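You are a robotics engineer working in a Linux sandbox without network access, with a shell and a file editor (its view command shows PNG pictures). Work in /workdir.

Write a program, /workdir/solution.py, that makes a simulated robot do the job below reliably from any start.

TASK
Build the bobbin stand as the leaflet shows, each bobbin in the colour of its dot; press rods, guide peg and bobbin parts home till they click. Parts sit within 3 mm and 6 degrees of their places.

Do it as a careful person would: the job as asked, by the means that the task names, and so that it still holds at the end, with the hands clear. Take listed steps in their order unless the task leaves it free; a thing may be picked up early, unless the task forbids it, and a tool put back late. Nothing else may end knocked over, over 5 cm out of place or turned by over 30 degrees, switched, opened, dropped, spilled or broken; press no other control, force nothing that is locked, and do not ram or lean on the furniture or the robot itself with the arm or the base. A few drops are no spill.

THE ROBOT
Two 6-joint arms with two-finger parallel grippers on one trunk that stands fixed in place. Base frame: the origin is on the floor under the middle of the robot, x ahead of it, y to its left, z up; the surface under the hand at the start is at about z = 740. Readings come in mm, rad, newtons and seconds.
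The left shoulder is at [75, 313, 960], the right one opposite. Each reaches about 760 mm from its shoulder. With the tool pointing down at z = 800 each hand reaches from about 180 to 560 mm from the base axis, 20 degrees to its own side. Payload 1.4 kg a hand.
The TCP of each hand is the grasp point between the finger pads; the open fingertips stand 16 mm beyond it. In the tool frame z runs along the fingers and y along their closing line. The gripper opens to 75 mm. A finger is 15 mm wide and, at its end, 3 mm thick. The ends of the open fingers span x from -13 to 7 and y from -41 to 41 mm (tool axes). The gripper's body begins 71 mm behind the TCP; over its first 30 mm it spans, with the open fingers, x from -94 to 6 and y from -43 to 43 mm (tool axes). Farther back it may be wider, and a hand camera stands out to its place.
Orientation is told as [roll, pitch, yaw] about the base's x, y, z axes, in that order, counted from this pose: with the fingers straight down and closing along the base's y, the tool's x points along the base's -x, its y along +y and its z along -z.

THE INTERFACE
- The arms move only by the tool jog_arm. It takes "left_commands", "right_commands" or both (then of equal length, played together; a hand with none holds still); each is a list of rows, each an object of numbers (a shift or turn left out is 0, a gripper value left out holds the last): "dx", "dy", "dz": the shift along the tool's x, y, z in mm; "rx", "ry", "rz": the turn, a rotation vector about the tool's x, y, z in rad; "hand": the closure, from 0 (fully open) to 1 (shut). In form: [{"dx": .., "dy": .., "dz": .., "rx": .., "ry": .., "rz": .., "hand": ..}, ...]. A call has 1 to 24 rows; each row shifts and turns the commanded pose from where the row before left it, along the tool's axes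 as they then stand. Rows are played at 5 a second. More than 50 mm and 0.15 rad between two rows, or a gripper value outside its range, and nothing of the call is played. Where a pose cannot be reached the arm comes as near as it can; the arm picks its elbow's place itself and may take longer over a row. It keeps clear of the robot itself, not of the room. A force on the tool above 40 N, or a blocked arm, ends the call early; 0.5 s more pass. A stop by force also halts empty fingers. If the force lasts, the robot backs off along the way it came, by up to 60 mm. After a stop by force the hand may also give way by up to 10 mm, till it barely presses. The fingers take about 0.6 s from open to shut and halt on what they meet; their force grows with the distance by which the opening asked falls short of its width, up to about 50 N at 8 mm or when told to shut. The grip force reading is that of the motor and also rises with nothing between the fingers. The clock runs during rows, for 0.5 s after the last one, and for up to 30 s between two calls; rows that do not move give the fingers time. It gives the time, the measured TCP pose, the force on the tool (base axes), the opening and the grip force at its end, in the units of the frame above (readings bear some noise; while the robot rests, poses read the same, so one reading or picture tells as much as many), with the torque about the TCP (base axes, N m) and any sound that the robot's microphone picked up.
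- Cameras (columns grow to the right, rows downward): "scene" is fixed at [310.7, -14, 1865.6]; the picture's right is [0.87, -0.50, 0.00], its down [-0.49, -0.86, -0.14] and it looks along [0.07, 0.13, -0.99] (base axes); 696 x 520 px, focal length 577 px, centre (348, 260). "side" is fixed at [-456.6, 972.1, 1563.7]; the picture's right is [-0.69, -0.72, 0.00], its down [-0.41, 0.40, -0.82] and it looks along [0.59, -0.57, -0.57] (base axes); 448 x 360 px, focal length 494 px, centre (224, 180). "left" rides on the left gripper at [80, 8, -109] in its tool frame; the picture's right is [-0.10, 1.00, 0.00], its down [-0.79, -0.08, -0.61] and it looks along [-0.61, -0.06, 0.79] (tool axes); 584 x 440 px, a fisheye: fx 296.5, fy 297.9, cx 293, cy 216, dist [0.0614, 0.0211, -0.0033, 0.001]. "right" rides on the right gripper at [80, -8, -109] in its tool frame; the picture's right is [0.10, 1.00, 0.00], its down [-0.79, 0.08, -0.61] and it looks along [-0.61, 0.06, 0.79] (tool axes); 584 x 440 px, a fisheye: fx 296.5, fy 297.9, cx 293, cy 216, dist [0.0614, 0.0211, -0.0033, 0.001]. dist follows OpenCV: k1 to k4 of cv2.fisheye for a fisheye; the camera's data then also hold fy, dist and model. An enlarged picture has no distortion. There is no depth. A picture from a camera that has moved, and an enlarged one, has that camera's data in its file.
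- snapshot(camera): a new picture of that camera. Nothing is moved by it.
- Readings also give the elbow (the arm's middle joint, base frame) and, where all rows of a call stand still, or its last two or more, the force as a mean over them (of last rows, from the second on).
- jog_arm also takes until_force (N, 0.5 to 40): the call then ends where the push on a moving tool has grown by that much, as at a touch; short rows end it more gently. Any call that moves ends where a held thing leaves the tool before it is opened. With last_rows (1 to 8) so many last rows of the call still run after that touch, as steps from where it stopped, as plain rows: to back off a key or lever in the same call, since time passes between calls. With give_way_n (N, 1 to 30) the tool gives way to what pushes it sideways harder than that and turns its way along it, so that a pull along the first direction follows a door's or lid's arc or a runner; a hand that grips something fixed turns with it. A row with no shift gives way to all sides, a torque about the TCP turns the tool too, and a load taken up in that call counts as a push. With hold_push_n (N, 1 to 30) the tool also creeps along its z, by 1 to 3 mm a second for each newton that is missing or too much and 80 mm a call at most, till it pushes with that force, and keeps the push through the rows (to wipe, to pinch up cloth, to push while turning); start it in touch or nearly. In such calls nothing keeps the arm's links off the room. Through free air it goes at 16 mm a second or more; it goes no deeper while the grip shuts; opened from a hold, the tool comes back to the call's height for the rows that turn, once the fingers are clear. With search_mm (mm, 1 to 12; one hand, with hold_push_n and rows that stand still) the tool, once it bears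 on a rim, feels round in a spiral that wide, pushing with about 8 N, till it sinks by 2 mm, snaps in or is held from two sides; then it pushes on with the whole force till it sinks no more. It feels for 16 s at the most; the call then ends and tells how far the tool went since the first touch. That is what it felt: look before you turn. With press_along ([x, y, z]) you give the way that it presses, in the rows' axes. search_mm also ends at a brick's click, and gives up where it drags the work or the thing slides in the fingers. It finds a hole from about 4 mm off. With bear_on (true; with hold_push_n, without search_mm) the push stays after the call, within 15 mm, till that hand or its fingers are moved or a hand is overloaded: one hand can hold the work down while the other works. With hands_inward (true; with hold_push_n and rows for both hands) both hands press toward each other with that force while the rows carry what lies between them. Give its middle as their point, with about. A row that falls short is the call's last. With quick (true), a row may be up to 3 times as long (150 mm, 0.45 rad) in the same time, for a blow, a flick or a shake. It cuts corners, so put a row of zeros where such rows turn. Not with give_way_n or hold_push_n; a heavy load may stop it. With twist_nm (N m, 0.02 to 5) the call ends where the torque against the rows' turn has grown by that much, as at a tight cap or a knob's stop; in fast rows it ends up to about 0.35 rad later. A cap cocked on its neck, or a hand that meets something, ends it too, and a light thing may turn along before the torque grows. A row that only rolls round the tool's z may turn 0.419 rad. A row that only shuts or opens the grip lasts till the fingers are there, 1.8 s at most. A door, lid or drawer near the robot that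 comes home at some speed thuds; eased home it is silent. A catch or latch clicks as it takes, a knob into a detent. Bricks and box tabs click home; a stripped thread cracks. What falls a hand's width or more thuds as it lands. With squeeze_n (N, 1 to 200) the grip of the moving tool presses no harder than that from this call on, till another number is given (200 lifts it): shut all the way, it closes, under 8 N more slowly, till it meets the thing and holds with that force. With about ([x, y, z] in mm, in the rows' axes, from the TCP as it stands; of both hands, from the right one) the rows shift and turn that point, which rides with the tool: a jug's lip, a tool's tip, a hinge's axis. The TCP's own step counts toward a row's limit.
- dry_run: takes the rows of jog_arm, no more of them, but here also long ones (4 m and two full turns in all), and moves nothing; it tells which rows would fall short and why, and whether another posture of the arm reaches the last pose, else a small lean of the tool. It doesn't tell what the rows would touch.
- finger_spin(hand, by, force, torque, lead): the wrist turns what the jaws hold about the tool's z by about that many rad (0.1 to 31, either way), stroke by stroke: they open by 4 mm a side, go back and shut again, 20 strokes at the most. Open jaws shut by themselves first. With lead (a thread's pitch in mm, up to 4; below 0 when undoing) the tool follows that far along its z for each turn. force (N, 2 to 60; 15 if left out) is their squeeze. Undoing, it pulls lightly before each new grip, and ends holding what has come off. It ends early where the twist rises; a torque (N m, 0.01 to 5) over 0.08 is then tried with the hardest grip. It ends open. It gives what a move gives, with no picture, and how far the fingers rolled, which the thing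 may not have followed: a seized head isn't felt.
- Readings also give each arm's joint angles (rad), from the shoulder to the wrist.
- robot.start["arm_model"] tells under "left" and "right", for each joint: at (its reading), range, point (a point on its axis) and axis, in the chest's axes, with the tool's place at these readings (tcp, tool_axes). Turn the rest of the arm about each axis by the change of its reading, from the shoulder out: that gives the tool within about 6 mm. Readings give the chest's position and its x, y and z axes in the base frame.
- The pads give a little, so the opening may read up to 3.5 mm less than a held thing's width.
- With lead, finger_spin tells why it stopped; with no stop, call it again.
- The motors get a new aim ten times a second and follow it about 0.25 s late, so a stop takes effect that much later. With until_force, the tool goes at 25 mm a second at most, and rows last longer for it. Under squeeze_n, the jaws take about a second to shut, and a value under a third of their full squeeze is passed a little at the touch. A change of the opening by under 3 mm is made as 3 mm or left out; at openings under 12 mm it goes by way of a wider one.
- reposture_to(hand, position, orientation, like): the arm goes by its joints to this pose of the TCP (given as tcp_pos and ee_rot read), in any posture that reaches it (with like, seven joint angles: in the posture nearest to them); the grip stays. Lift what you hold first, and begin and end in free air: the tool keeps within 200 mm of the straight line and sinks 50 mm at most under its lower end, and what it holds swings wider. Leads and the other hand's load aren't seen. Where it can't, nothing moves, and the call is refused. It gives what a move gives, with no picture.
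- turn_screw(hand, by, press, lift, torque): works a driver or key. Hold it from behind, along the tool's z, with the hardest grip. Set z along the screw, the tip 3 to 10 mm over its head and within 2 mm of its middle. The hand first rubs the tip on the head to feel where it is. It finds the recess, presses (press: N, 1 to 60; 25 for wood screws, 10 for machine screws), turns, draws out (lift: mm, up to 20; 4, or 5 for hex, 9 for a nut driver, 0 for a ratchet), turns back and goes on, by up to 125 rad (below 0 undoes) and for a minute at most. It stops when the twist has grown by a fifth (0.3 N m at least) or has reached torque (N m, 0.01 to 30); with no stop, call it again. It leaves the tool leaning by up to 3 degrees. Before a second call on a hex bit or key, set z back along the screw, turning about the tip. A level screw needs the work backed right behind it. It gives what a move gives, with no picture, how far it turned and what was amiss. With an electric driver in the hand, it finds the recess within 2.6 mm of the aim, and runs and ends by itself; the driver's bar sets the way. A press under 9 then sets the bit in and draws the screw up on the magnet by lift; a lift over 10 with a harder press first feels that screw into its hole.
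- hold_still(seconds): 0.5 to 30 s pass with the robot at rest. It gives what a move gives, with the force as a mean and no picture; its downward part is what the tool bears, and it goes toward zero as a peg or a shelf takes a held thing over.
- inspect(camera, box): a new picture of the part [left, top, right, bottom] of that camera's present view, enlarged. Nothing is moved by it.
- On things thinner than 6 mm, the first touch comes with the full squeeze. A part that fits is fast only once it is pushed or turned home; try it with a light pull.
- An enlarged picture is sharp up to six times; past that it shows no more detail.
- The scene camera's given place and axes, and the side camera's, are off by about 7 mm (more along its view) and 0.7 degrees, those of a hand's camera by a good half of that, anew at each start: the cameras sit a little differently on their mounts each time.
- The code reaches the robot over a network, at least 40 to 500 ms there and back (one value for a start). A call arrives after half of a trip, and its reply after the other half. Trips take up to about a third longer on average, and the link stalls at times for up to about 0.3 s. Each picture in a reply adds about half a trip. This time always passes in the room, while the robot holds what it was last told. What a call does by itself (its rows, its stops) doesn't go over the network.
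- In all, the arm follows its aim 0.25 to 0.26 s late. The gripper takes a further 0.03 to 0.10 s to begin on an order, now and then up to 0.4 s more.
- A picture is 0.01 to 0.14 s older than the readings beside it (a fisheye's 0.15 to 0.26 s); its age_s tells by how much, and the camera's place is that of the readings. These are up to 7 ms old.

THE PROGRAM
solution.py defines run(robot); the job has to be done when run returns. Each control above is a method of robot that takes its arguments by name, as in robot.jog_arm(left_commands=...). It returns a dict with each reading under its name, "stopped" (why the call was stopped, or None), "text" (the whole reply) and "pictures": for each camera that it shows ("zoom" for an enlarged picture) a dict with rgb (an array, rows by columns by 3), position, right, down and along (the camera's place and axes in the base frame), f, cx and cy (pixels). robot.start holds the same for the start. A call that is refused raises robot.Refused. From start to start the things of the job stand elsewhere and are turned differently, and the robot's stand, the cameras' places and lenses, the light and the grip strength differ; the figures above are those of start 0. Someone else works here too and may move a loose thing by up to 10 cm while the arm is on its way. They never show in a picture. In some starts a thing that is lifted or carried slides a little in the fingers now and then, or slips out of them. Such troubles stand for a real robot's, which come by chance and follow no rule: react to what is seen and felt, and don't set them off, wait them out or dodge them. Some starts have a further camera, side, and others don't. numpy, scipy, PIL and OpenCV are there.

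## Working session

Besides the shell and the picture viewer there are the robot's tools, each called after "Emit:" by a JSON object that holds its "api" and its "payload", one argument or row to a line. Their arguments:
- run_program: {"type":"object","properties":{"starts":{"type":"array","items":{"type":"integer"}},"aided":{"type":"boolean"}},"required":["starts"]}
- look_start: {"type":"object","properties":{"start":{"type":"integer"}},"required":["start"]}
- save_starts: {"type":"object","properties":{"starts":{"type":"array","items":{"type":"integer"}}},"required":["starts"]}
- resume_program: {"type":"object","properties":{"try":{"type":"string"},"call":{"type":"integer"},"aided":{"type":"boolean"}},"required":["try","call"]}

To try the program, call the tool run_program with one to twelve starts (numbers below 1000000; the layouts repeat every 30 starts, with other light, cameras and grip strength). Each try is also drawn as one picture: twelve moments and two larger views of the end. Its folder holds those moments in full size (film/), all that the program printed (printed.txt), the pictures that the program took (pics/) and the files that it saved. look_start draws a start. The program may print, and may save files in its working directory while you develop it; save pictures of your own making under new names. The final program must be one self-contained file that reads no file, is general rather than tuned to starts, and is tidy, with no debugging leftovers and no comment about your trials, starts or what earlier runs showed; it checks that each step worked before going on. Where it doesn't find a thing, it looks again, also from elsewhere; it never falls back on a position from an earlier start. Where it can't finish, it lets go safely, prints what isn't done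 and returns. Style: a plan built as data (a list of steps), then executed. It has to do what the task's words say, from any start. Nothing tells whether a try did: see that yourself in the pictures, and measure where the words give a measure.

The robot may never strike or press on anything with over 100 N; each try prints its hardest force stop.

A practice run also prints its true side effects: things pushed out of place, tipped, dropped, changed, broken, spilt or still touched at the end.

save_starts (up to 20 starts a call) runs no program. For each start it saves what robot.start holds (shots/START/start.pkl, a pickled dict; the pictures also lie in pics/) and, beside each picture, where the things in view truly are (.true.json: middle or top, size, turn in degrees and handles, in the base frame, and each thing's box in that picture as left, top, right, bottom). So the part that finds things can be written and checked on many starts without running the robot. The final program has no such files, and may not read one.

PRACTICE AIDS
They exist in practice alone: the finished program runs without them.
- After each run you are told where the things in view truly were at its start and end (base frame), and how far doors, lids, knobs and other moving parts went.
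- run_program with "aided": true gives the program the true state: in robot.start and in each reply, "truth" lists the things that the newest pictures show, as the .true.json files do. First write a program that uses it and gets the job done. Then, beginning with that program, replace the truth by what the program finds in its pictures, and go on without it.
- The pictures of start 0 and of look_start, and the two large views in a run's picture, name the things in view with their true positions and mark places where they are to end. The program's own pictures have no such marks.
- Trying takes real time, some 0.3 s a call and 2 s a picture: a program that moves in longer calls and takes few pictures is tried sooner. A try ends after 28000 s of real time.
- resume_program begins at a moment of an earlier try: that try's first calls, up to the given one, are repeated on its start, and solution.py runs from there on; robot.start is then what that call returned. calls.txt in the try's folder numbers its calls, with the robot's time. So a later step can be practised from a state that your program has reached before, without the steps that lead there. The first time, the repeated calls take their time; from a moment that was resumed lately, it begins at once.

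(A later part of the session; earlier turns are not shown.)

```bash
cd /workdir && cat src/a_geometry.py src/b_shapes.py
```

```text
"""Builds the bobbin stand. Lengths are in mm, angles in rad, poses are 4x4 matrices."""
import functools
import itertools
from collections import namedtuple

import cv2
import numpy as np
from scipy.spatial import ConvexHull
from scipy.spatial.distance import cdist
from scipy.spatial.transform import Rotation

# ------------------------------------------------------------------ geometry

EX, EY, UP = np.eye(3)
TABLE, TRAY, PLANK_TOP = 740.0, 746.0, 770.0
norm = np.linalg.norm


def unit(v):
    v = np.asarray(v, float)
    return v / np.maximum(norm(v, axis=-1, keepdims=True), 1e-12)


def rot(vector):
    return cv2.Rodrigues(np.asarray(vector, float))[0]


def pose(rotation=np.eye(3), position=(0, 0, 0)):
    T = np.eye(4)
    T[:3, :3], T[:3, 3] = rotation, position
    return T


def shift(x, y, z):
    return pose(position=(x, y, z))


def flat(x, y, z, yaw):
    return pose(rot(UP * yaw), (x, y, z))


def inv(T):
    return pose(T[:3, :3].T, -T[:3, :3].T @ T[:3, 3])


def twist(v):
    return pose(rot(v[3:]), v[:3])


def untwist(T):
    return np.r_[T[:3, 3], Rotation.from_matrix(T[:3, :3]).as_rotvec()]


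def apply(T, points):
    return np.asarray(points, float) @ T[:3, :3].T + T[:3, 3]


def orthogonal(matrix):
    u, _, v = np.linalg.svd(matrix)
    return u @ v


def angle(a, b):
    return np.arctan2(norm(np.cross(a, b)), np.dot(a, b))


def swing(a, b):
    """The smallest rotation that takes direction a to direction b."""
    return rot(unit(np.cross(a, b)) * angle(a, b))


def heading(v):
    return np.arctan2(v[1], v[0])


def blend(A, B, part):
    turn = untwist(B @ inv(A))[3:]
    return pose(rot(turn * part) @ A[:3, :3], A[:3, 3] + (B[:3, 3] - A[:3, 3]) * part)


# ---------------------------------------------------------------- kinematics

SIDES = {"left": 1, "right": -1}
LOW = np.array([-2.583, -1.536, 0.035, -1.536, 0.035, -2.059])
HIGH = np.array([3.019, 2.059, 3.054, 1.536, 3.107, 2.059])
UPPER_ARM, FOREARM, KINK, WRIST, HAND, HAND_OFFSET = 264.0, 252.24, 0.24019, 74.0, 166.3, 44.0
FINGERS_DOWN = np.diag([-1.0, 1.0, -1.0])


def column(side):
    return np.array([60.0, 300.0 * side, 960.0])


def chain(side, q):
    """Shoulder, elbow, forearm's end and wrist, the six joint axes, and the tool's pose."""
    out = np.array([np.cos(q[0]), -side * np.sin(q[0]), 0])
    across = np.array([-out[1], out[0], 0])
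    pitch = q[1] + q[2] + q[3]
    upper, fore, link, hinge = (np.sin(a) * out + np.cos(a) * UP
                                for a in (q[1], q[1] + q[2] - KINK, pitch, pitch - np.pi / 2))
    points = column(side) + np.cumsum([20 * out, UPPER_ARM * upper, FOREARM * fore, WRIST * link], 0)
    z = np.sin(q[4]) * link - side * np.cos(q[4]) * across
    y = np.sin(q[4]) * across + side * np.cos(q[4]) * link
    c, s = np.cos(q[5]), side * np.sin(q[5])
    x, y = -c * hinge - s * y, c * y - s * hinge
    axes = np.array([-side * UP, across, across, across, side * hinge, -side * z])
    return points, axes, pose(np.array([x, y, z]).T, points[3] + HAND * z + HAND_OFFSET * x)


def forward(side, q):
    return chain(side, q)[2]


def joints(side, T):
    """Joint angles for a tool pose or a stack of them; NaN where the arm is too short."""
    x, z = T[..., :3, 0], T[..., :3, 2]
    wrist = T[..., :3, 3] - HAND * z - HAND_OFFSET * x - column(side)
    turn = np.arctan2(wrist[..., 1], wrist[..., 0])
    c, s = np.cos(turn), np.sin(turn)
    z_out, z_across = z[..., 0] * c + z[..., 1] * s, z[..., 1] * c - z[..., 0] * s
    x_out, x_across = x[..., 0] * c + x[..., 1] * s, x[..., 1] * c - x[..., 0] * s
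    pitch = np.arctan2(z_out, z[..., 2]) % (2 * np.pi)
    level = np.hypot(z_out, z[..., 2])
    roll = np.arctan2(-side * x_across, level * (x_out * np.cos(pitch) - x[..., 2] * np.sin(pitch)))
    r = np.hypot(wrist[..., 0], wrist[..., 1]) - 20 - WRIST * np.sin(pitch)
    h = wrist[..., 2] - WRIST * np.cos(pitch)
    cosine = (r * r + h * h - UPPER_ARM ** 2 - FOREARM ** 2) / (2 * UPPER_ARM * FOREARM)
    bend = np.arccos(np.where(np.abs(cosine) < 1, cosine, np.nan))
    lift = np.arctan2(r, h) - np.arctan2(FOREARM * np.sin(bend), UPPER_ARM + FOREARM * np.cos(bend))
    return np.stack([-side * turn, lift, bend + KINK, pitch - lift - bend - KINK,
                     np.arctan2(level, -side * z_across), roll], -1)


def leeway(q):
    """How far (rad) a posture is from the joints' ends and from the stretched elbow."""
    room = np.minimum(np.minimum(q - LOW, HIGH - q).min(-1), q[..., 2] - KINK - 0.2)
    return np.nan_to_num(room, nan=-1.0)


def weight_torques(side, q):
    """The torque (N m) that the links' weight puts on each joint."""
    (shoulder, elbow, fore, wrist), axes, T = chain(side, q)
    centres = np.array([(shoulder + elbow) / 2, (elbow + fore) / 2, (fore + wrist) / 2,
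                        wrist + 20 * T[:3, 2], wrist + 70 * T[:3, 2] + 8 * T[:3, 0]])
    masses = np.triu(np.tile([1.3, 1.0, 0.45, 0.4, 0.7], (5, 1)))
    levers = masses @ centres - masses.sum(1)[:, None] * [shoulder, elbow, fore, wrist, wrist]
    return np.r_[0, 0.00981 * (levers[:, 0] * axes[1:, 1] - levers[:, 1] * axes[1:, 0])]


def tool_pose(position, yaw, tilt):
    """Fingers down, leaning by tilt toward the heading yaw; the camera rides behind them."""
    return pose(rot(UP * yaw) @ rot(-EY * tilt) @ FINGERS_DOWN, position)


# -------------------------------------------------------------------- shapes

class Shape:
    """A solid made of convex pieces, with the edges that a camera can see of it."""

    def __init__(self):
        self.pieces, self.rings, self.lines, self.flanks = [], [], [], []

    def hull(self, corners):
        corners = np.asarray(corners, float)
        bounds = np.r_[np.c_[np.eye(3), -corners.max(0)], np.c_[-np.eye(3), corners.min(0)]]
        self.pieces.append((np.unique(np.r_[ConvexHull(corners).equations, bounds].round(6), axis=0), corners))
        return self

    def box(self, low, high, edges=True):
        corners = np.array(list(itertools.product(*zip(low, high))), float)
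        if edges:
            self.lines += [(a, b) for a, b in itertools.combinations(corners, 2) if (a != b).sum() == 1]
        return self.hull(corners)

    def frame(self, x, y, z):
        corners = np.array([(-x, -y, z), (x, -y, z), (x, y, z), (-x, y, z)], float)
        self.lines += list(zip(corners, np.roll(corners, 1, 0)))
        return self

    def turned(self, *profile):
        """Adds a convex piece of revolution about z, given by (radius, height) from below."""
        self.flanks += list(zip(profile, profile[1:]))
        return self.hull(np.vstack([circle((0, 0, z), r, 20)[0] for r, z in profile]))

    def circles(self, *rings, at=(0, 0)):
        self.rings += [(np.array([*at, z], float), r) for r, z in rings]
        return self

    def edges(self, eye, step):
        """Points and tangents along all edges and along the outline as seen from eye."""
        found = [circle(c, r, max(12, int(2 * np.pi * r / step))) for c, r in self.rings]
        lines = list(self.lines)
        for (r0, z0), (r1, z1) in self.flanks:
            cosine = (r0 + (r1 - r0) / (z1 - z0) * (eye[2] - z0)) / max(norm(eye[:2]), 1e-6)
            if abs(cosine) < 1 and z1 - z0 > 1.5:
                for a in heading(eye) + np.arccos(cosine) * np.array([-1, 1]):
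                    lines.append([np.array([r * np.cos(a), r * np.sin(a), z]) for r, z in ((r0, z0), (r1, z1))])
        for a, b in lines:
            n = max(2, int(norm(b - a) / step))
            found.append((a + np.outer((np.arange(n) + 0.5) / n, b - a), np.tile(unit(b - a), (n, 1))))
        return tuple(np.vstack(part) for part in zip(*found))

    def hides(self, eye, points, grow=0.0):
        """Which of the points lie behind the solid as seen from eye."""
        hidden = np.zeros(len(points), bool)
        rays = points - eye
        for planes, _ in self.pieces:
            outside, slope = planes[:, :3] @ eye + planes[:, 3] - grow, rays @ planes[:, :3].T
            meet = -outside / np.where(np.abs(slope) < 1e-9, 1e-9, slope)
            enter = np.where(slope < 0, meet, 0).max(1)
            hidden |= enter < np.minimum(np.where(slope < 0, 1, meet).min(1), 1)
        return hidden

    def gap(self, points, enough):
        """A lower bound of the distance to the nearest of the points, or enough if that is less."""
        for planes, corners in self.pieces:
            near = points[((points > corners.min(0) - enough) & (points < corners.max(0) + enough)).all(1)]
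            if len(near):
                enough = min(enough, (near @ planes[:, :3].T + planes[:, 3]).max(1).min())
        return enough

    def corners(self):
        return np.vstack([corners for _, corners in self.pieces])

    def skin(self):
        """Points all over the surface, a few millimetres apart."""
        step = np.clip(np.ptp(self.corners, axis=0).max() / 50, 4, 7)
        points = []
        for _, corners in self.pieces:
            for face in corners[ConvexHull(corners).simplices]:
                n = int(norm(face - np.roll(face, 1, 0), axis=1).max() / (0.6 * step)) + 1
                shares = np.array([(i, j, n - i - j) for i in range(n + 1) for j in range(n + 1 - i)]) / n
                points.append(shares @ face)
        points = np.vstack(points)
        return points[np.unique(np.floor(points / step + 0.5), axis=0, return_index=True)[1]]


def circle(centre, radius, n):
    a = np.arange(n) * 2 * np.pi / n
    out = np.c_[np.cos(a), np.sin(a), 0 * a]
    return centre + radius * out, np.cross(UP, out)


ROD_HOLES = [np.array([x, 16.0, 0]) for x in (-88, 0, 88)]
DOTS = [np.array([x, -40.0, 0.5]) for x in (-88, 0, 88)]
PEG_HOLE = np.array([44.0, -40.0, 0])


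def plank_shape():
    shape = Shape().box((-135, -60, -30), (135, 60, 0), edges=False).frame(135, 60, 0)
    shape.circles((5.1, 0), at=PEG_HOLE[:2])
    for hole, dot in zip(ROD_HOLES, DOTS):
        shape.circles((4.6, 0), at=hole[:2]).circles((9, dot[2]), at=dot[:2])
    return shape


def disc(shape):
    return shape.turned((29, 10), (30, 11), (30, 17), (29, 18)).circles((30, 11), (30, 17), (29, 18))


def tray_shape():
    shape = Shape()
    for s in (1, -1):
        shape.box(*np.sort([(s * 125, -170, 0), (s * 130, 170, 12)], 0), edges=False)
        shape.box(*np.sort([(-130, s * 165, 0), (130, s * 170, 12)], 0), edges=False)
    return shape.frame(130, 170, 12).frame(125, 165, 12)


def finger_pieces(shape, sign=1, half=0.0):
    """Adds one finger, its outline given as x, z and the y of its inner and outer faces."""
    tip, neck = [(7, 16, 0, 3), (-4, 16, 0, 3)], [(7, -10, 0.5, 7.3), (-29, -10, 1, 7.3)]
    waist = [(7, -36, 1, 18), (-56, -36, 2, 14)]
    heel = [(7, -50, 1.5, 24), (-94, -52, 2, 22), (7, -64, 2, 24), (-94, -64, 2, 24)]
    for outline in (tip + neck, neck + waist, waist + heel):
        shape.hull([(x, sign * (half + y), z) for x, z, *faces in outline for y in faces])
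    return shape


def palm_pieces(shape):
    """Adds the gripper's body, its motor and the camera with its stalk."""
    shape.box((-94, -48, -98), (8, 48, -64), edges=False).box((-88, -31, -195), (-13, 31, -98), edges=False)
    shape.box((-14, -12, -125), (75, 12, -113), edges=False)
    cube = np.array(list(itertools.product((-13, 13), (-21, 21), (-13, 13))))
    return shape.hull(cube @ rot(EY * 0.657) + (86, 0, -122))


@functools.lru_cache(None)
def gripper_shape(width):
    """The whole gripper at an opening, with the finger edges that its own camera sees."""
    shape = palm_pieces(Shape())
    for sign in (1, -1):
        finger_pieces(shape, sign, width / 2)
    return shape


def finger_outline(width):
    """The edges of the fingers that stand against the background in their own camera's picture."""
    shape = Shape()
    lines = [((-6, -0.15, 14), (-37.9, 1.56, -20)), ((7, 3.3, 14), (7, 7.04, -7)), ((7, 8.38, -13), (7, 21.84, -45)),
             ((6.3, 0.3, 16), (6.3, 2.3, 16)), ((5, 0.23, 16), (-3, 0.23, 16))]
    shape.lines = [(np.array(line) + (0, width / 2, 0)) * (1, sign, 1) for line in lines for sign in (1, -1)]
    return shape


FINGER, PALM = finger_pieces(Shape()), palm_pieces(Shape())
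PLANK = plank_shape()
DISC_TRAY = tray_shape()
CORE_TRAY = tray_shape().box((-92, 106, 6), (92, 134, 30))
RACK_HOLES = [np.array([x, 120.0, 6]) for x in (-80, -30, 20, 80)]
STAND = Shape().box((20, -435, 800), (165, 435, 897)).box((-90, -45, 897), (10, 45, 1300))
STAND.box((15, 255, 897), (110, 345, 1000)).box((15, -345, 897), (110, -255, 1000))
LEAFLET = Shape().hull([(x, y, z) for x, z in ((0, 0), (150, 260), (200, 0)) for y in (-210, 210)])
RAIL = Shape().box((-105, -11, 0), (105, 11, 20))
ROD = Shape().turned((3, 0), (4, 1), (4, 147), (3, 148)).circles((3, 0), (3, 148))
PEG = (Shape().turned((3.8, 0), (4.5, 0.7), (4.5, 12)).turned((9, 12), (9, 26), (5.8, 38))
       .turned((5.8, 38), (9, 50.5), (8.7, 57.3), (5, 60)).circles((4.5, 0.7), (9, 12), (5, 60)))
WHORL = (disc(Shape()).turned((20, 0), (20, 4), (17, 10)).turned((7.8, 18), (7.8, 26.8), (6.6, 28))
         .circles((20, 0), (7.8, 18), (7.8, 26.8), (5, 28)))
END = (disc(Shape()).turned((6.6, 0), (7.8, 1.2), (7.8, 10)).turned((12.2, 18), (12.2, 29), (11.2, 30))
       .circles((6.6, 0), (12.2, 18), (12.2, 29), (5.4, 30)))
CORE = (Shape().turned((11.5, 0), (12, 0.5), (12, 69.5), (11.5, 70)).turned((15.9, 8), (16.55, 8.7), (16.55, 61.3), (15.9, 62))
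        .circles((12, 0.5), (8.6, 0), (15.9, 8), (15.9, 62), (12, 69.5), (8.6, 70)))
```

```bash
cd /workdir && cat src/c_vision.py src/d_model.py src/e_room.py src/f_arm.py
```

```text
# -------------------------------------------------------------------- vision

class View:
    """A picture with its lens and the pose of its camera."""

    def __init__(self, picture, camera=None):
        self.rgb = picture["rgb"].astype(np.float32)
        self.light = (self.rgb / 255) ** 2.2
        self.size = np.array(self.rgb.shape[1::-1])
        told = pose(orthogonal(np.array([picture[k] for k in ("right", "down", "along")]).T), picture["position"])
        self.camera = told if camera is None else camera
        self.fisheye = picture.get("dist")
        self.focal = np.array([picture["f"], picture.get("fy", picture["f"])])
        self.centre = np.array([picture["cx"], picture["cy"]]) - (0.5 if self.fisheye is None else 0.7)

    def project(self, points, camera=None):
        X = apply(inv(self.camera if camera is None else camera), points)
        if self.fisheye is None:
            return self.centre + self.focal * X[..., :2] / np.maximum(X[..., 2:], 1e-3)
        r = np.maximum(norm(X[..., :2], axis=-1, keepdims=True), 1e-9)
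        off = np.arctan2(r, X[..., 2:])
        return self.centre + self.focal * X[..., :2] * off * np.polyval([*self.fisheye[::-1], 1], off ** 2) / r

    def shows(self, pixels, border=3):
        return ((pixels > border) & (pixels < self.size - 1 - border)).all(-1)

    def sample(self, image, pixels):
        grid = np.asarray(pixels, np.float32).reshape(-1, 2)
        rows = np.resize(grid, (len(grid) // 1024 + 1, 1024, 2))
        values = cv2.remap(image, rows, None, cv2.INTER_LINEAR, borderMode=cv2.BORDER_REPLICATE)
        return values.reshape((-1,) + image.shape[2:])[:len(grid)].reshape(pixels.shape[:-1] + image.shape[2:])

    def contrast(self, pixels, normals, reach):
        """The strength of edges along each normal, in half pixels from -reach to reach."""
        along = np.arange(-reach - 0.75, reach + 1, 0.5)
        line = pixels[:, None] + along[:, None] * normals[:, None]
        tangents = (normals[:, ::-1] * [1, -1])[:, None]
        light = sum(self.sample(self.light, line + k * tangents) for k in (-2, -1, 0, 1, 2)) / 5
        level = cv2.blur(light.max(-1), (12, 1))[:, 1:-2]
        return norm(light[:, 3:] - light[:, :-3], axis=-1) * 77 / (level + 0.01) ** 0.545


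class Body:
    """A shape at a pose. spread is how far it may be off, as a covariance about pivot."""

    def __init__(self, shape, at, spread=None, pivot=(0, 0, 0)):
        self.shape, self.pose, self.spread, self.pivot = shape, at, spread, np.asarray(pivot, float)
        self.match = self.seen = 0.0

    def hides(self, eye, points, grow):
        back = inv(self.pose)
        return self.shape.hides(apply(back, eye), apply(back, points), grow)


def spread(mm, degrees, axes=np.eye(3)):
    both = np.kron(np.eye(2), axes)
    return both @ np.diag(np.r_[np.ones(3) * mm, np.radians(np.ones(3) * degrees)] ** 2) @ both.T


def visible_edges(view, body, others):
    """The body's edge points in sight: places, pixels, normals, and normal pixels per mm."""
    eye = view.camera[:3, 3]
    local_eye = apply(inv(body.pose), eye)
    step = np.clip(7 * norm(local_eye) / view.focal[0], 1.2, 6)
    points, tangents = body.shape.edges(local_eye, step)
    keep = ~body.shape.hides(local_eye, points, -0.15)
    points, tangents = apply(body.pose, points[keep]), tangents[keep] @ body.pose[:3, :3].T
    keep = view.shows(view.project(points)) & (norm(np.cross(tangents, unit(points - eye)), axis=1) > 0.15)
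    for other in others:
        if other is not body and keep.any():
            keep[keep] = ~other.hides(eye, points[keep], 0.3)
    points, tangents = points[keep], tangents[keep]
    pixels = view.project(points)
    slopes = np.stack([view.project(points + 0.01 * e) - pixels for e in np.eye(3)], -1) / 0.01
    normals = unit(np.einsum("nij,nj->ni", slopes, tangents))[:, ::-1] * [1, -1]
    return points, pixels, normals, np.einsum("ni,nij->nj", normals, slopes)


def edge_peaks(strength):
    """Sub-pixel places of the peaks in each row of strength, and their weights (0 elsewhere)."""
    a, b, c = strength[:, :-2], strength[:, 1:-1], strength[:, 2:]
    places = (np.arange(b.shape[1]) - (b.shape[1] - 1) / 2) / 2
    places = places + 0.25 * np.clip((a - c) / np.minimum(a - 2 * b + c, -1e-6), -1, 1)
    nearby = cv2.dilate(b, np.ones((1, 17)))
    return places, ((b >= a) & (b > c)) * b ** 2 / (b ** 2 + 7.0 ** 2) * np.sqrt(b / (nearby + 1e-6))


def best_guess(slopes, weights, mean, covariance, rng):
    """A random search, narrowing step by step, for the shift that lays most points on edges."""
    prior, middle, rows = np.linalg.inv(covariance), (weights.shape[1] - 1) / 2, np.arange(len(slopes))
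    centres, scatter = mean[None], covariance
    for _ in range(7):
        width = np.clip(0.5 * np.sqrt(np.median(np.einsum("ni,ij,nj->n", slopes, scatter, slopes))), 1, 12)
        kernel = np.exp(-0.5 * (np.arange(-int(2 * width), int(2 * width) + 1) / width) ** 2)
        padded = np.pad(weights, ((0, 0), (len(kernel) // 2,) * 2))
        score = np.max([k * padded[:, i:i + weights.shape[1]] for i, k in enumerate(kernel)], 0)
        tries = rng.multivariate_normal(0 * mean, scatter, 1200) + centres[rng.integers(len(centres), size=1200)]
        index = np.clip(np.rint(2 * tries @ slopes.T + middle).astype(int), 0, weights.shape[1] - 1)
        merit = score[rows, index].sum(1) - 0.7 * np.einsum("ni,ij,nj->n", tries - mean, prior, tries - mean)
        centres = tries[np.argsort(-merit)[:40]]
        scatter = 0.15 * np.cov(centres.T) + 0.15 * scatter
    return centres[0]


def align(views, bodies, loose=(), reaches=(12, 4, 2, 2), search=False):
    """Moves the bodies that have a spread until their edges lie on those in the pictures.

    Bodies without a spread only hide things. loose lists (views, spread) of cameras that may
    move too. Sets each body's match (the share of its edges found) and its covariance.
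    """
    free = [b for b in bodies if b.spread is not None]
    spreads = [b.spread for b in free] + [s for _, s in loose]
    n = 6 * len(spreads)
    covariance, total = np.zeros((n, n)), np.zeros(n)
    for i, s in enumerate(spreads):
        covariance[6 * i:6 * i + 6, 6 * i:6 * i + 6] = s
    prior = np.linalg.inv(covariance)
    for stage, reach in enumerate(reaches):
        pivots = [apply(b.pose, b.pivot) for b in free] + [group[0].camera[:3, 3] for group, _ in loose]
        slopes, strength, owner = [], [], []
        for view, (i, body) in itertools.product(views, enumerate(free)):
            points, pixels, normals, gain = visible_edges(view, body, bodies)
            if len(points):
                block = np.zeros((len(points), n))
                movers = [(i, 1)] + [(len(free) + k, -1) for k, (group, _) in enumerate(loose) if view in group]
                for k, sign in movers:
                    block[:, 6 * k:6 * k + 6] = sign * np.c_[gain, np.cross(points - pivots[k], gain)]
                slopes.append(block)
                strength.append(view.contrast(pixels, normals, reach))
                owner += [i] * len(points)
        if len(owner) < 12:
            for body in free:
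                body.match = body.seen = 0.0
            return
        slopes, owner = np.vstack(slopes), np.array(owner)
        places, weights = edge_peaks(np.vstack(strength))
        x, rows, widths = np.zeros(n), np.arange(len(owner)), np.geomspace(reach / 1.5, max(reach / 8, 0.4), 6)
        if search and stage == 0:
            thin = slice(None, None, len(owner) // 400 + 1)
            x = best_guess(slopes[thin], weights[thin], -total, covariance, np.random.default_rng(0))
            widths = (2, 1.5, 1)
        for width in widths:
            like = weights / (1 + ((places - (slopes @ x)[:, None]) / width) ** 2) ** 2
            pick = like.argmax(1)
            w = 0.3 * like[rows, pick] / width ** 2
            information = slopes.T @ (slopes * w[:, None]) + prior
            x = np.linalg.solve(information, slopes.T @ (w * places[rows, pick]) - prior @ total)
        total += x
        moves = [shift(*p) @ twist(v) @ shift(*-p) for p, v in zip(pivots, x.reshape(-1, 6))]
        for body, move in zip(free, moves):
            body.pose = move @ body.pose
        for (group, _), move in zip(loose, moves[len(free):]):
            for view in group:
                view.camera = move @ view.camera
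    hit = (np.abs(places[rows, pick] - slopes @ x) < 1.0) & (weights[rows, pick] > 0.3)
    for i, body in enumerate(free):
        body.seen = (owner == i).sum()
        body.match = hit[owner == i].sum() / max(body.seen, 1)
        body.covariance = np.linalg.inv(information)[6 * i:6 * i + 6, 6 * i:6 * i + 6]


# --------------------------------------------------------------- calibration

class ArmModel:
    """Where a tool truly is for given joint readings, learned from looks at the plank.

    The unknowns are the errors of the arm's base and of the hand, the joints' zero errors,
    their sag under the links' weight, and the play of the first joint.
    """

    SCALE = np.r_[[8] * 3, [0.015] * 3, [3] * 3, [0.01] * 3, [0.025] * 6,
                  [0.0005, 0.001, 0.003, 0.006, 0.002], 0.001]
    USUAL = np.r_[8, 0, 0, 0, -0.012, 0, [0] * 9, 0.03, 0, 0, [0.0005, 0.0007, 0.007, 0.012, 0], -0.0015]

    def __init__(self, side, mount):
        self.side, self.mount = side, mount
        self.errors, self.looks = np.zeros(len(self.SCALE)), []

    def parts(self, q, way, errors):
        e = self.USUAL + errors * self.SCALE
        offsets = e[12:18] + np.r_[e[23] * way, e[18:23] * weight_torques(self.side, q)[1:]]
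        return shift(*column(self.side)) @ twist(e[:6]) @ shift(*-column(self.side)), offsets, twist(e[6:12])

    def tool(self, q, way=0.0, errors=None):
        base, offsets, hand = self.parts(q, way, self.errors if errors is None else errors)
        return base @ forward(self.side, q + offsets) @ hand

    def rough(self, T, near, way=0.0):
        """The joint readings for a true pose or a stack of them, with the sag of the posture near."""
        base, offsets, hand = self.parts(near, way, self.errors)
        return joints(self.side, inv(base) @ T @ inv(hand)) - offsets

    def readings(self, T, way=0.0):
        """The joint readings at which the tool truly has the pose T."""
        q = np.zeros(6)
        for _ in range(4):
            q = self.rough(T, np.nan_to_num(q), way)
        return q

    def learn(self, q, way, camera, plank):
        """Adds a look in which the plank, seen from the pose camera, was aligned as the body plank."""
        back = np.kron(np.eye(2), plank.pose[:3, :3].T)
        noise = back @ (plank.covariance + spread(0.4, 0.1)) @ back.T
        self.looks.append((q, way, inv(camera) @ plank.pose, np.linalg.cholesky(np.linalg.inv(noise)).T))

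    def misfits(self, plank, errors):
        return np.array([weight @ untwist(inv(plank) @ self.tool(q, way, errors) @ self.mount @ seen)
                         for q, way, seen, weight in self.looks])

    def solve(self, plank):
        for _ in range(3):
            misfit = self.misfits(plank, self.errors)
            trust = np.repeat(1 / np.sqrt(1 + (misfit ** 2).sum(1) / 25), 6)
            slopes = np.array([(self.misfits(plank, self.errors + 1e-4 * e) - misfit).ravel() * trust / 1e-4
                               for e in np.eye(len(self.errors))])
            information = slopes @ slopes.T + np.eye(len(self.errors))
            self.errors = self.errors - np.linalg.solve(information, slopes @ (misfit.ravel() * trust) + self.errors)
        return norm(self.misfits(plank, self.errors), axis=1)


# ---------------------------------------------------------------- collisions

LINK_RADIUS = 42.0
Load = namedtuple("Load", "shape pose")


def link_points(side, q):
    """Points along the axes of the upper arm, and along those of the forearm and wrist."""
    (shoulder, elbow, fore, wrist), _, _ = chain(side, q)
    return np.linspace(shoulder, elbow, 9), np.r_[np.linspace(elbow, fore, 9), np.linspace(fore, wrist, 3)]


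def arm_points(side, q, T, width):
    """Points all over an arm, for the other arm to keep away from."""
    ball = LINK_RADIUS * unit([v for v in itertools.product((-1, 0, 1), repeat=3) if any(v)])
    finger = FINGER.skin[::3] + (0, width / 2, 0)
    hand = apply(T, np.r_[PALM.skin[::6], finger, finger * (1, -1, 1)])
    return np.r_[hand, (np.vstack(link_points(side, q))[:, None] + ball).reshape(-1, 3)]


class Clutter:
    """All that an arm must not touch: points on things, the floor under them and the wall."""

    def __init__(self, points, wall, floor=TRAY):
        self.points, self.wall, self.floor = points, wall, floor

    def slack(self, side, T, width, load=None, enough=8.0):
        """The room (mm) left around the arm beyond its safety margins, up to enough."""
        q = joints(side, T)
        if leeway(q) < 0:
            return -100.0
        upper, links = link_points(side, q)
        finger = FINGER.corners + (0, width / 2, 0)
        tips, palm = apply(T, np.r_[finger, finger * (1, -1, 1)]), apply(T, PALM.corners)
        outermost = min(tips[:, 1].min(), palm[:, 1].min(), links[:, 1].min() - LINK_RADIUS)
        local = apply(inv(T), self.points[norm(self.points - apply(T, (-10, 0, -90)), axis=1) < 150 + enough])
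        slack = min(enough, tips[:, 2].min() - self.floor - 1, palm[:, 2].min() - self.floor - 4, outermost - self.wall,
                    PALM.gap(apply(inv(T), upper), 99) - LINK_RADIUS - 5)
        if slack > 0:
            slack = PALM.gap(local, slack + 4) - 4
            local[:, 1] = np.abs(local[:, 1]) - width / 2
            slack = FINGER.gap(local, slack + 1) - 1
        reach = LINK_RADIUS + 8 + enough
        near = self.points[((self.points > links.min(0) - reach) & (self.points < links.max(0) + reach)).all(1)]
        if slack > 0 and len(near):
            slack = min(slack, cdist(near, links).min() - LINK_RADIUS - 8)
        if slack > 0 and load:
            at = T @ load.pose
            slack = min(load.shape.gap(apply(inv(at), self.points), slack),
                        apply(at, load.shape.corners)[:, 2].min() - self.floor)
        return slack

    def route(self, side, start, goal, width, load, margin):
        """Postures from start to goal that keep margin mm of slack, or None."""
        ends = [forward(side, q) for q in (start, goal)]
        spare = [self.slack(side, T, width, load, margin) for T in ends]

        def clear(a, b):
            path = between(side, a, b, 12, 0.06)
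            for i in sorted(range(len(path)), key=lambda i: i % 5):
                T = forward(side, path[i])
                need = min(s - 1 + 0.1 * norm(T[:3, 3] - end[:3, 3]) for s, end in zip(spare, ends))
                if self.slack(side, T, width, load, margin) < min(need, margin):
                    return False
            return True

        if clear(start, goal):
            return [start, goal]
        rng = np.random.default_rng(0)
        for scatter in np.linspace(0, 1, 60):
            stops = []
            for T in ends:
                away = rng.uniform(40, 200) * UP - rng.uniform(0, 100) * T[:3, 2] + scatter * rng.normal(0, 60, 3)
                stops.append(joints(side, shift(*away) @ T) + scatter * rng.normal(0, 0.15, 6))
            for via in ([stops[0]], [stops[1]], stops):
                path = [start, *via, goal]
                if leeway(np.array(via)).min() > 0.05 and all(clear(a, b) for a, b in zip(path, path[1:])):
                    return path
        return None


def between(side, a, b, mm, turn):
    """Postures after a up to b, evenly spaced, in steps of the tool under mm and turn."""
    tools = [forward(side, q) for q in np.linspace(a, b, 7)]
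    steps = np.array([untwist(inv(A) @ B) for A, B in zip(tools, tools[1:])])
    count = int(6 * max(norm(steps[:, :3], axis=1).max() / mm, norm(steps[:, 3:], axis=1).max() / turn)) + 1
    return np.linspace(a, b, count + 1)[1:]


# ---------------------------------------------------------------------- arms

class Trouble(Exception):
    """A step did not work out; it may be tried again."""


class Rig:
    """The robot with both arms, whose state follows every reply."""

    def __init__(self, robot):
        self.robot, self.sounds = robot, []
        self.arms = [Arm(self, name) for name in SIDES]
        self.note(robot.start)

    def note(self, reply):
        for arm in self.arms:
            arm.read(reply)
        self.reply = reply  #dev
        return reply

    def call(self, tool, **arguments):
        try:
            return self.note(getattr(self.robot, tool)(**arguments))
        except self.robot.Refused as refusal:
            raise Trouble(f"{tool} was refused: {refusal}")

    def picture(self, camera, box=None):
        if box is None:
            return self.robot.snapshot(camera=camera)["pictures"][camera]
        return self.robot.inspect(camera=camera, box=box)["pictures"]["zoom"]

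    def zoom(self, name, whole, points):
        """An enlarged view of the points by the camera whose whole view is given."""
        pixels = whole.project(points)
        middle, half = (pixels.min(0) + pixels.max(0)) / 2, max(np.ptp(pixels, axis=0).max() / 2 + 12, 50)
        half = np.minimum(half, whole.size / 2)
        middle = np.clip(middle, half, whole.size - half)
        return View(self.picture(name, [int(v) for v in (*(middle - half), *(middle + half))]), whole.camera)


class Arm:
    def __init__(self, rig, name):
        self.rig, self.name, self.side = rig, name, SIDES[name]
        self.q, self.way, self.load = None, 0.0, None
        self.lens = View(rig.robot.start["pictures"][name])
        self.model = ArmModel(self.side, inv(self.told(rig.robot.start)) @ self.lens.camera)

    def told(self, reply):
        turn = Rotation.from_euler("xyz", reply[f"{self.name}_ee_rot"]).as_matrix()
        return pose(turn @ FINGERS_DOWN, reply[f"{self.name}_tcp_pos"])

    def read(self, reply):
        q = joints(self.side, self.told(reply))
        if np.isnan(q).any():
            q = np.delete(reply[f"{self.name}_joint angles"], 2)
        if self.q is not None:
            self.way = np.clip(self.way + (q[0] - self.q[0]) / 0.0015, -1, 1)
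        self.q, self.tool = q, self.model.tool(q, self.way)
        self.width, self.force = reply[f"{self.name}_grip_width"], np.array(reply[f"{self.name}_ft_force"])

    @property
    def other(self):
        return self.rig.arms[self is self.rig.arms[0]]

    def body(self):
        return Body(gripper_shape(round(self.width)), self.tool)

    def look(self, points=None):
        """A picture of the hand's camera, enlarged on the points if there are any."""
        self.lens.camera = self.tool @ self.model.mount
        if points is None:
            return View(self.rig.picture(self.name), self.lens.camera)
        return self.rig.zoom(self.name, self.lens, points)

    def jog(self, rows, **options):
        for first in range(0, len(rows), 24):
            reply = self.rig.call("jog_arm", **{f"{self.name}_commands": rows[first:first + 24]}, **options)
            if reply["stopped"]:
                break
        return reply

    def rows(self, postures):
        tools = [forward(self.side, q) for q in (self.q, *postures)]
        steps = [untwist(inv(A) @ B) for A, B in zip(tools, tools[1:])]
        return [dict(zip(("dx", "dy", "dz", "rx", "ry", "rz"), step.tolist())) for step in steps]

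    def posture(self, T):
        q = self.model.readings(T, self.way)
        if leeway(q) < -0.15:
            raise Trouble(f"the {self.name} arm cannot reach there")
        return q

    def follow(self, path, speed=44):
        """Goes through a list of postures, starting and ending gently."""
        fine = np.vstack([between(self.side, a, b, speed / 4, speed / 1300) for a, b in zip(path, path[1:])])
        marks, last = [0], len(fine) - 1
        while marks[-1] < last:
            marks.append(marks[-1] + int(np.clip(min(marks[-1] + 2, (last - marks[-1]) / 2), 1, 4)))
        return self.jog(self.rows(fine[marks]) + [{}])

    def straight(self, T, step=15, rest=0, **options):
        """Moves the tool along a straight line to the pose T."""
        change = untwist(inv(self.tool) @ T)
        count = int(max(norm(change[:3]) / step, norm(change[3:]) / 0.08)) + 1
        postures = [self.posture(blend(self.tool, T, (i + 1) / count)) for i in range(count)]
        return self.jog(self.rows(postures) + [{}] * rest, **options)

    def open(self, width):
        """Sets the fingers to an opening; 0 grips."""
        return self.jog([{"hand": float(np.clip(1 - width / 75, 0, 1))}, {}])
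```

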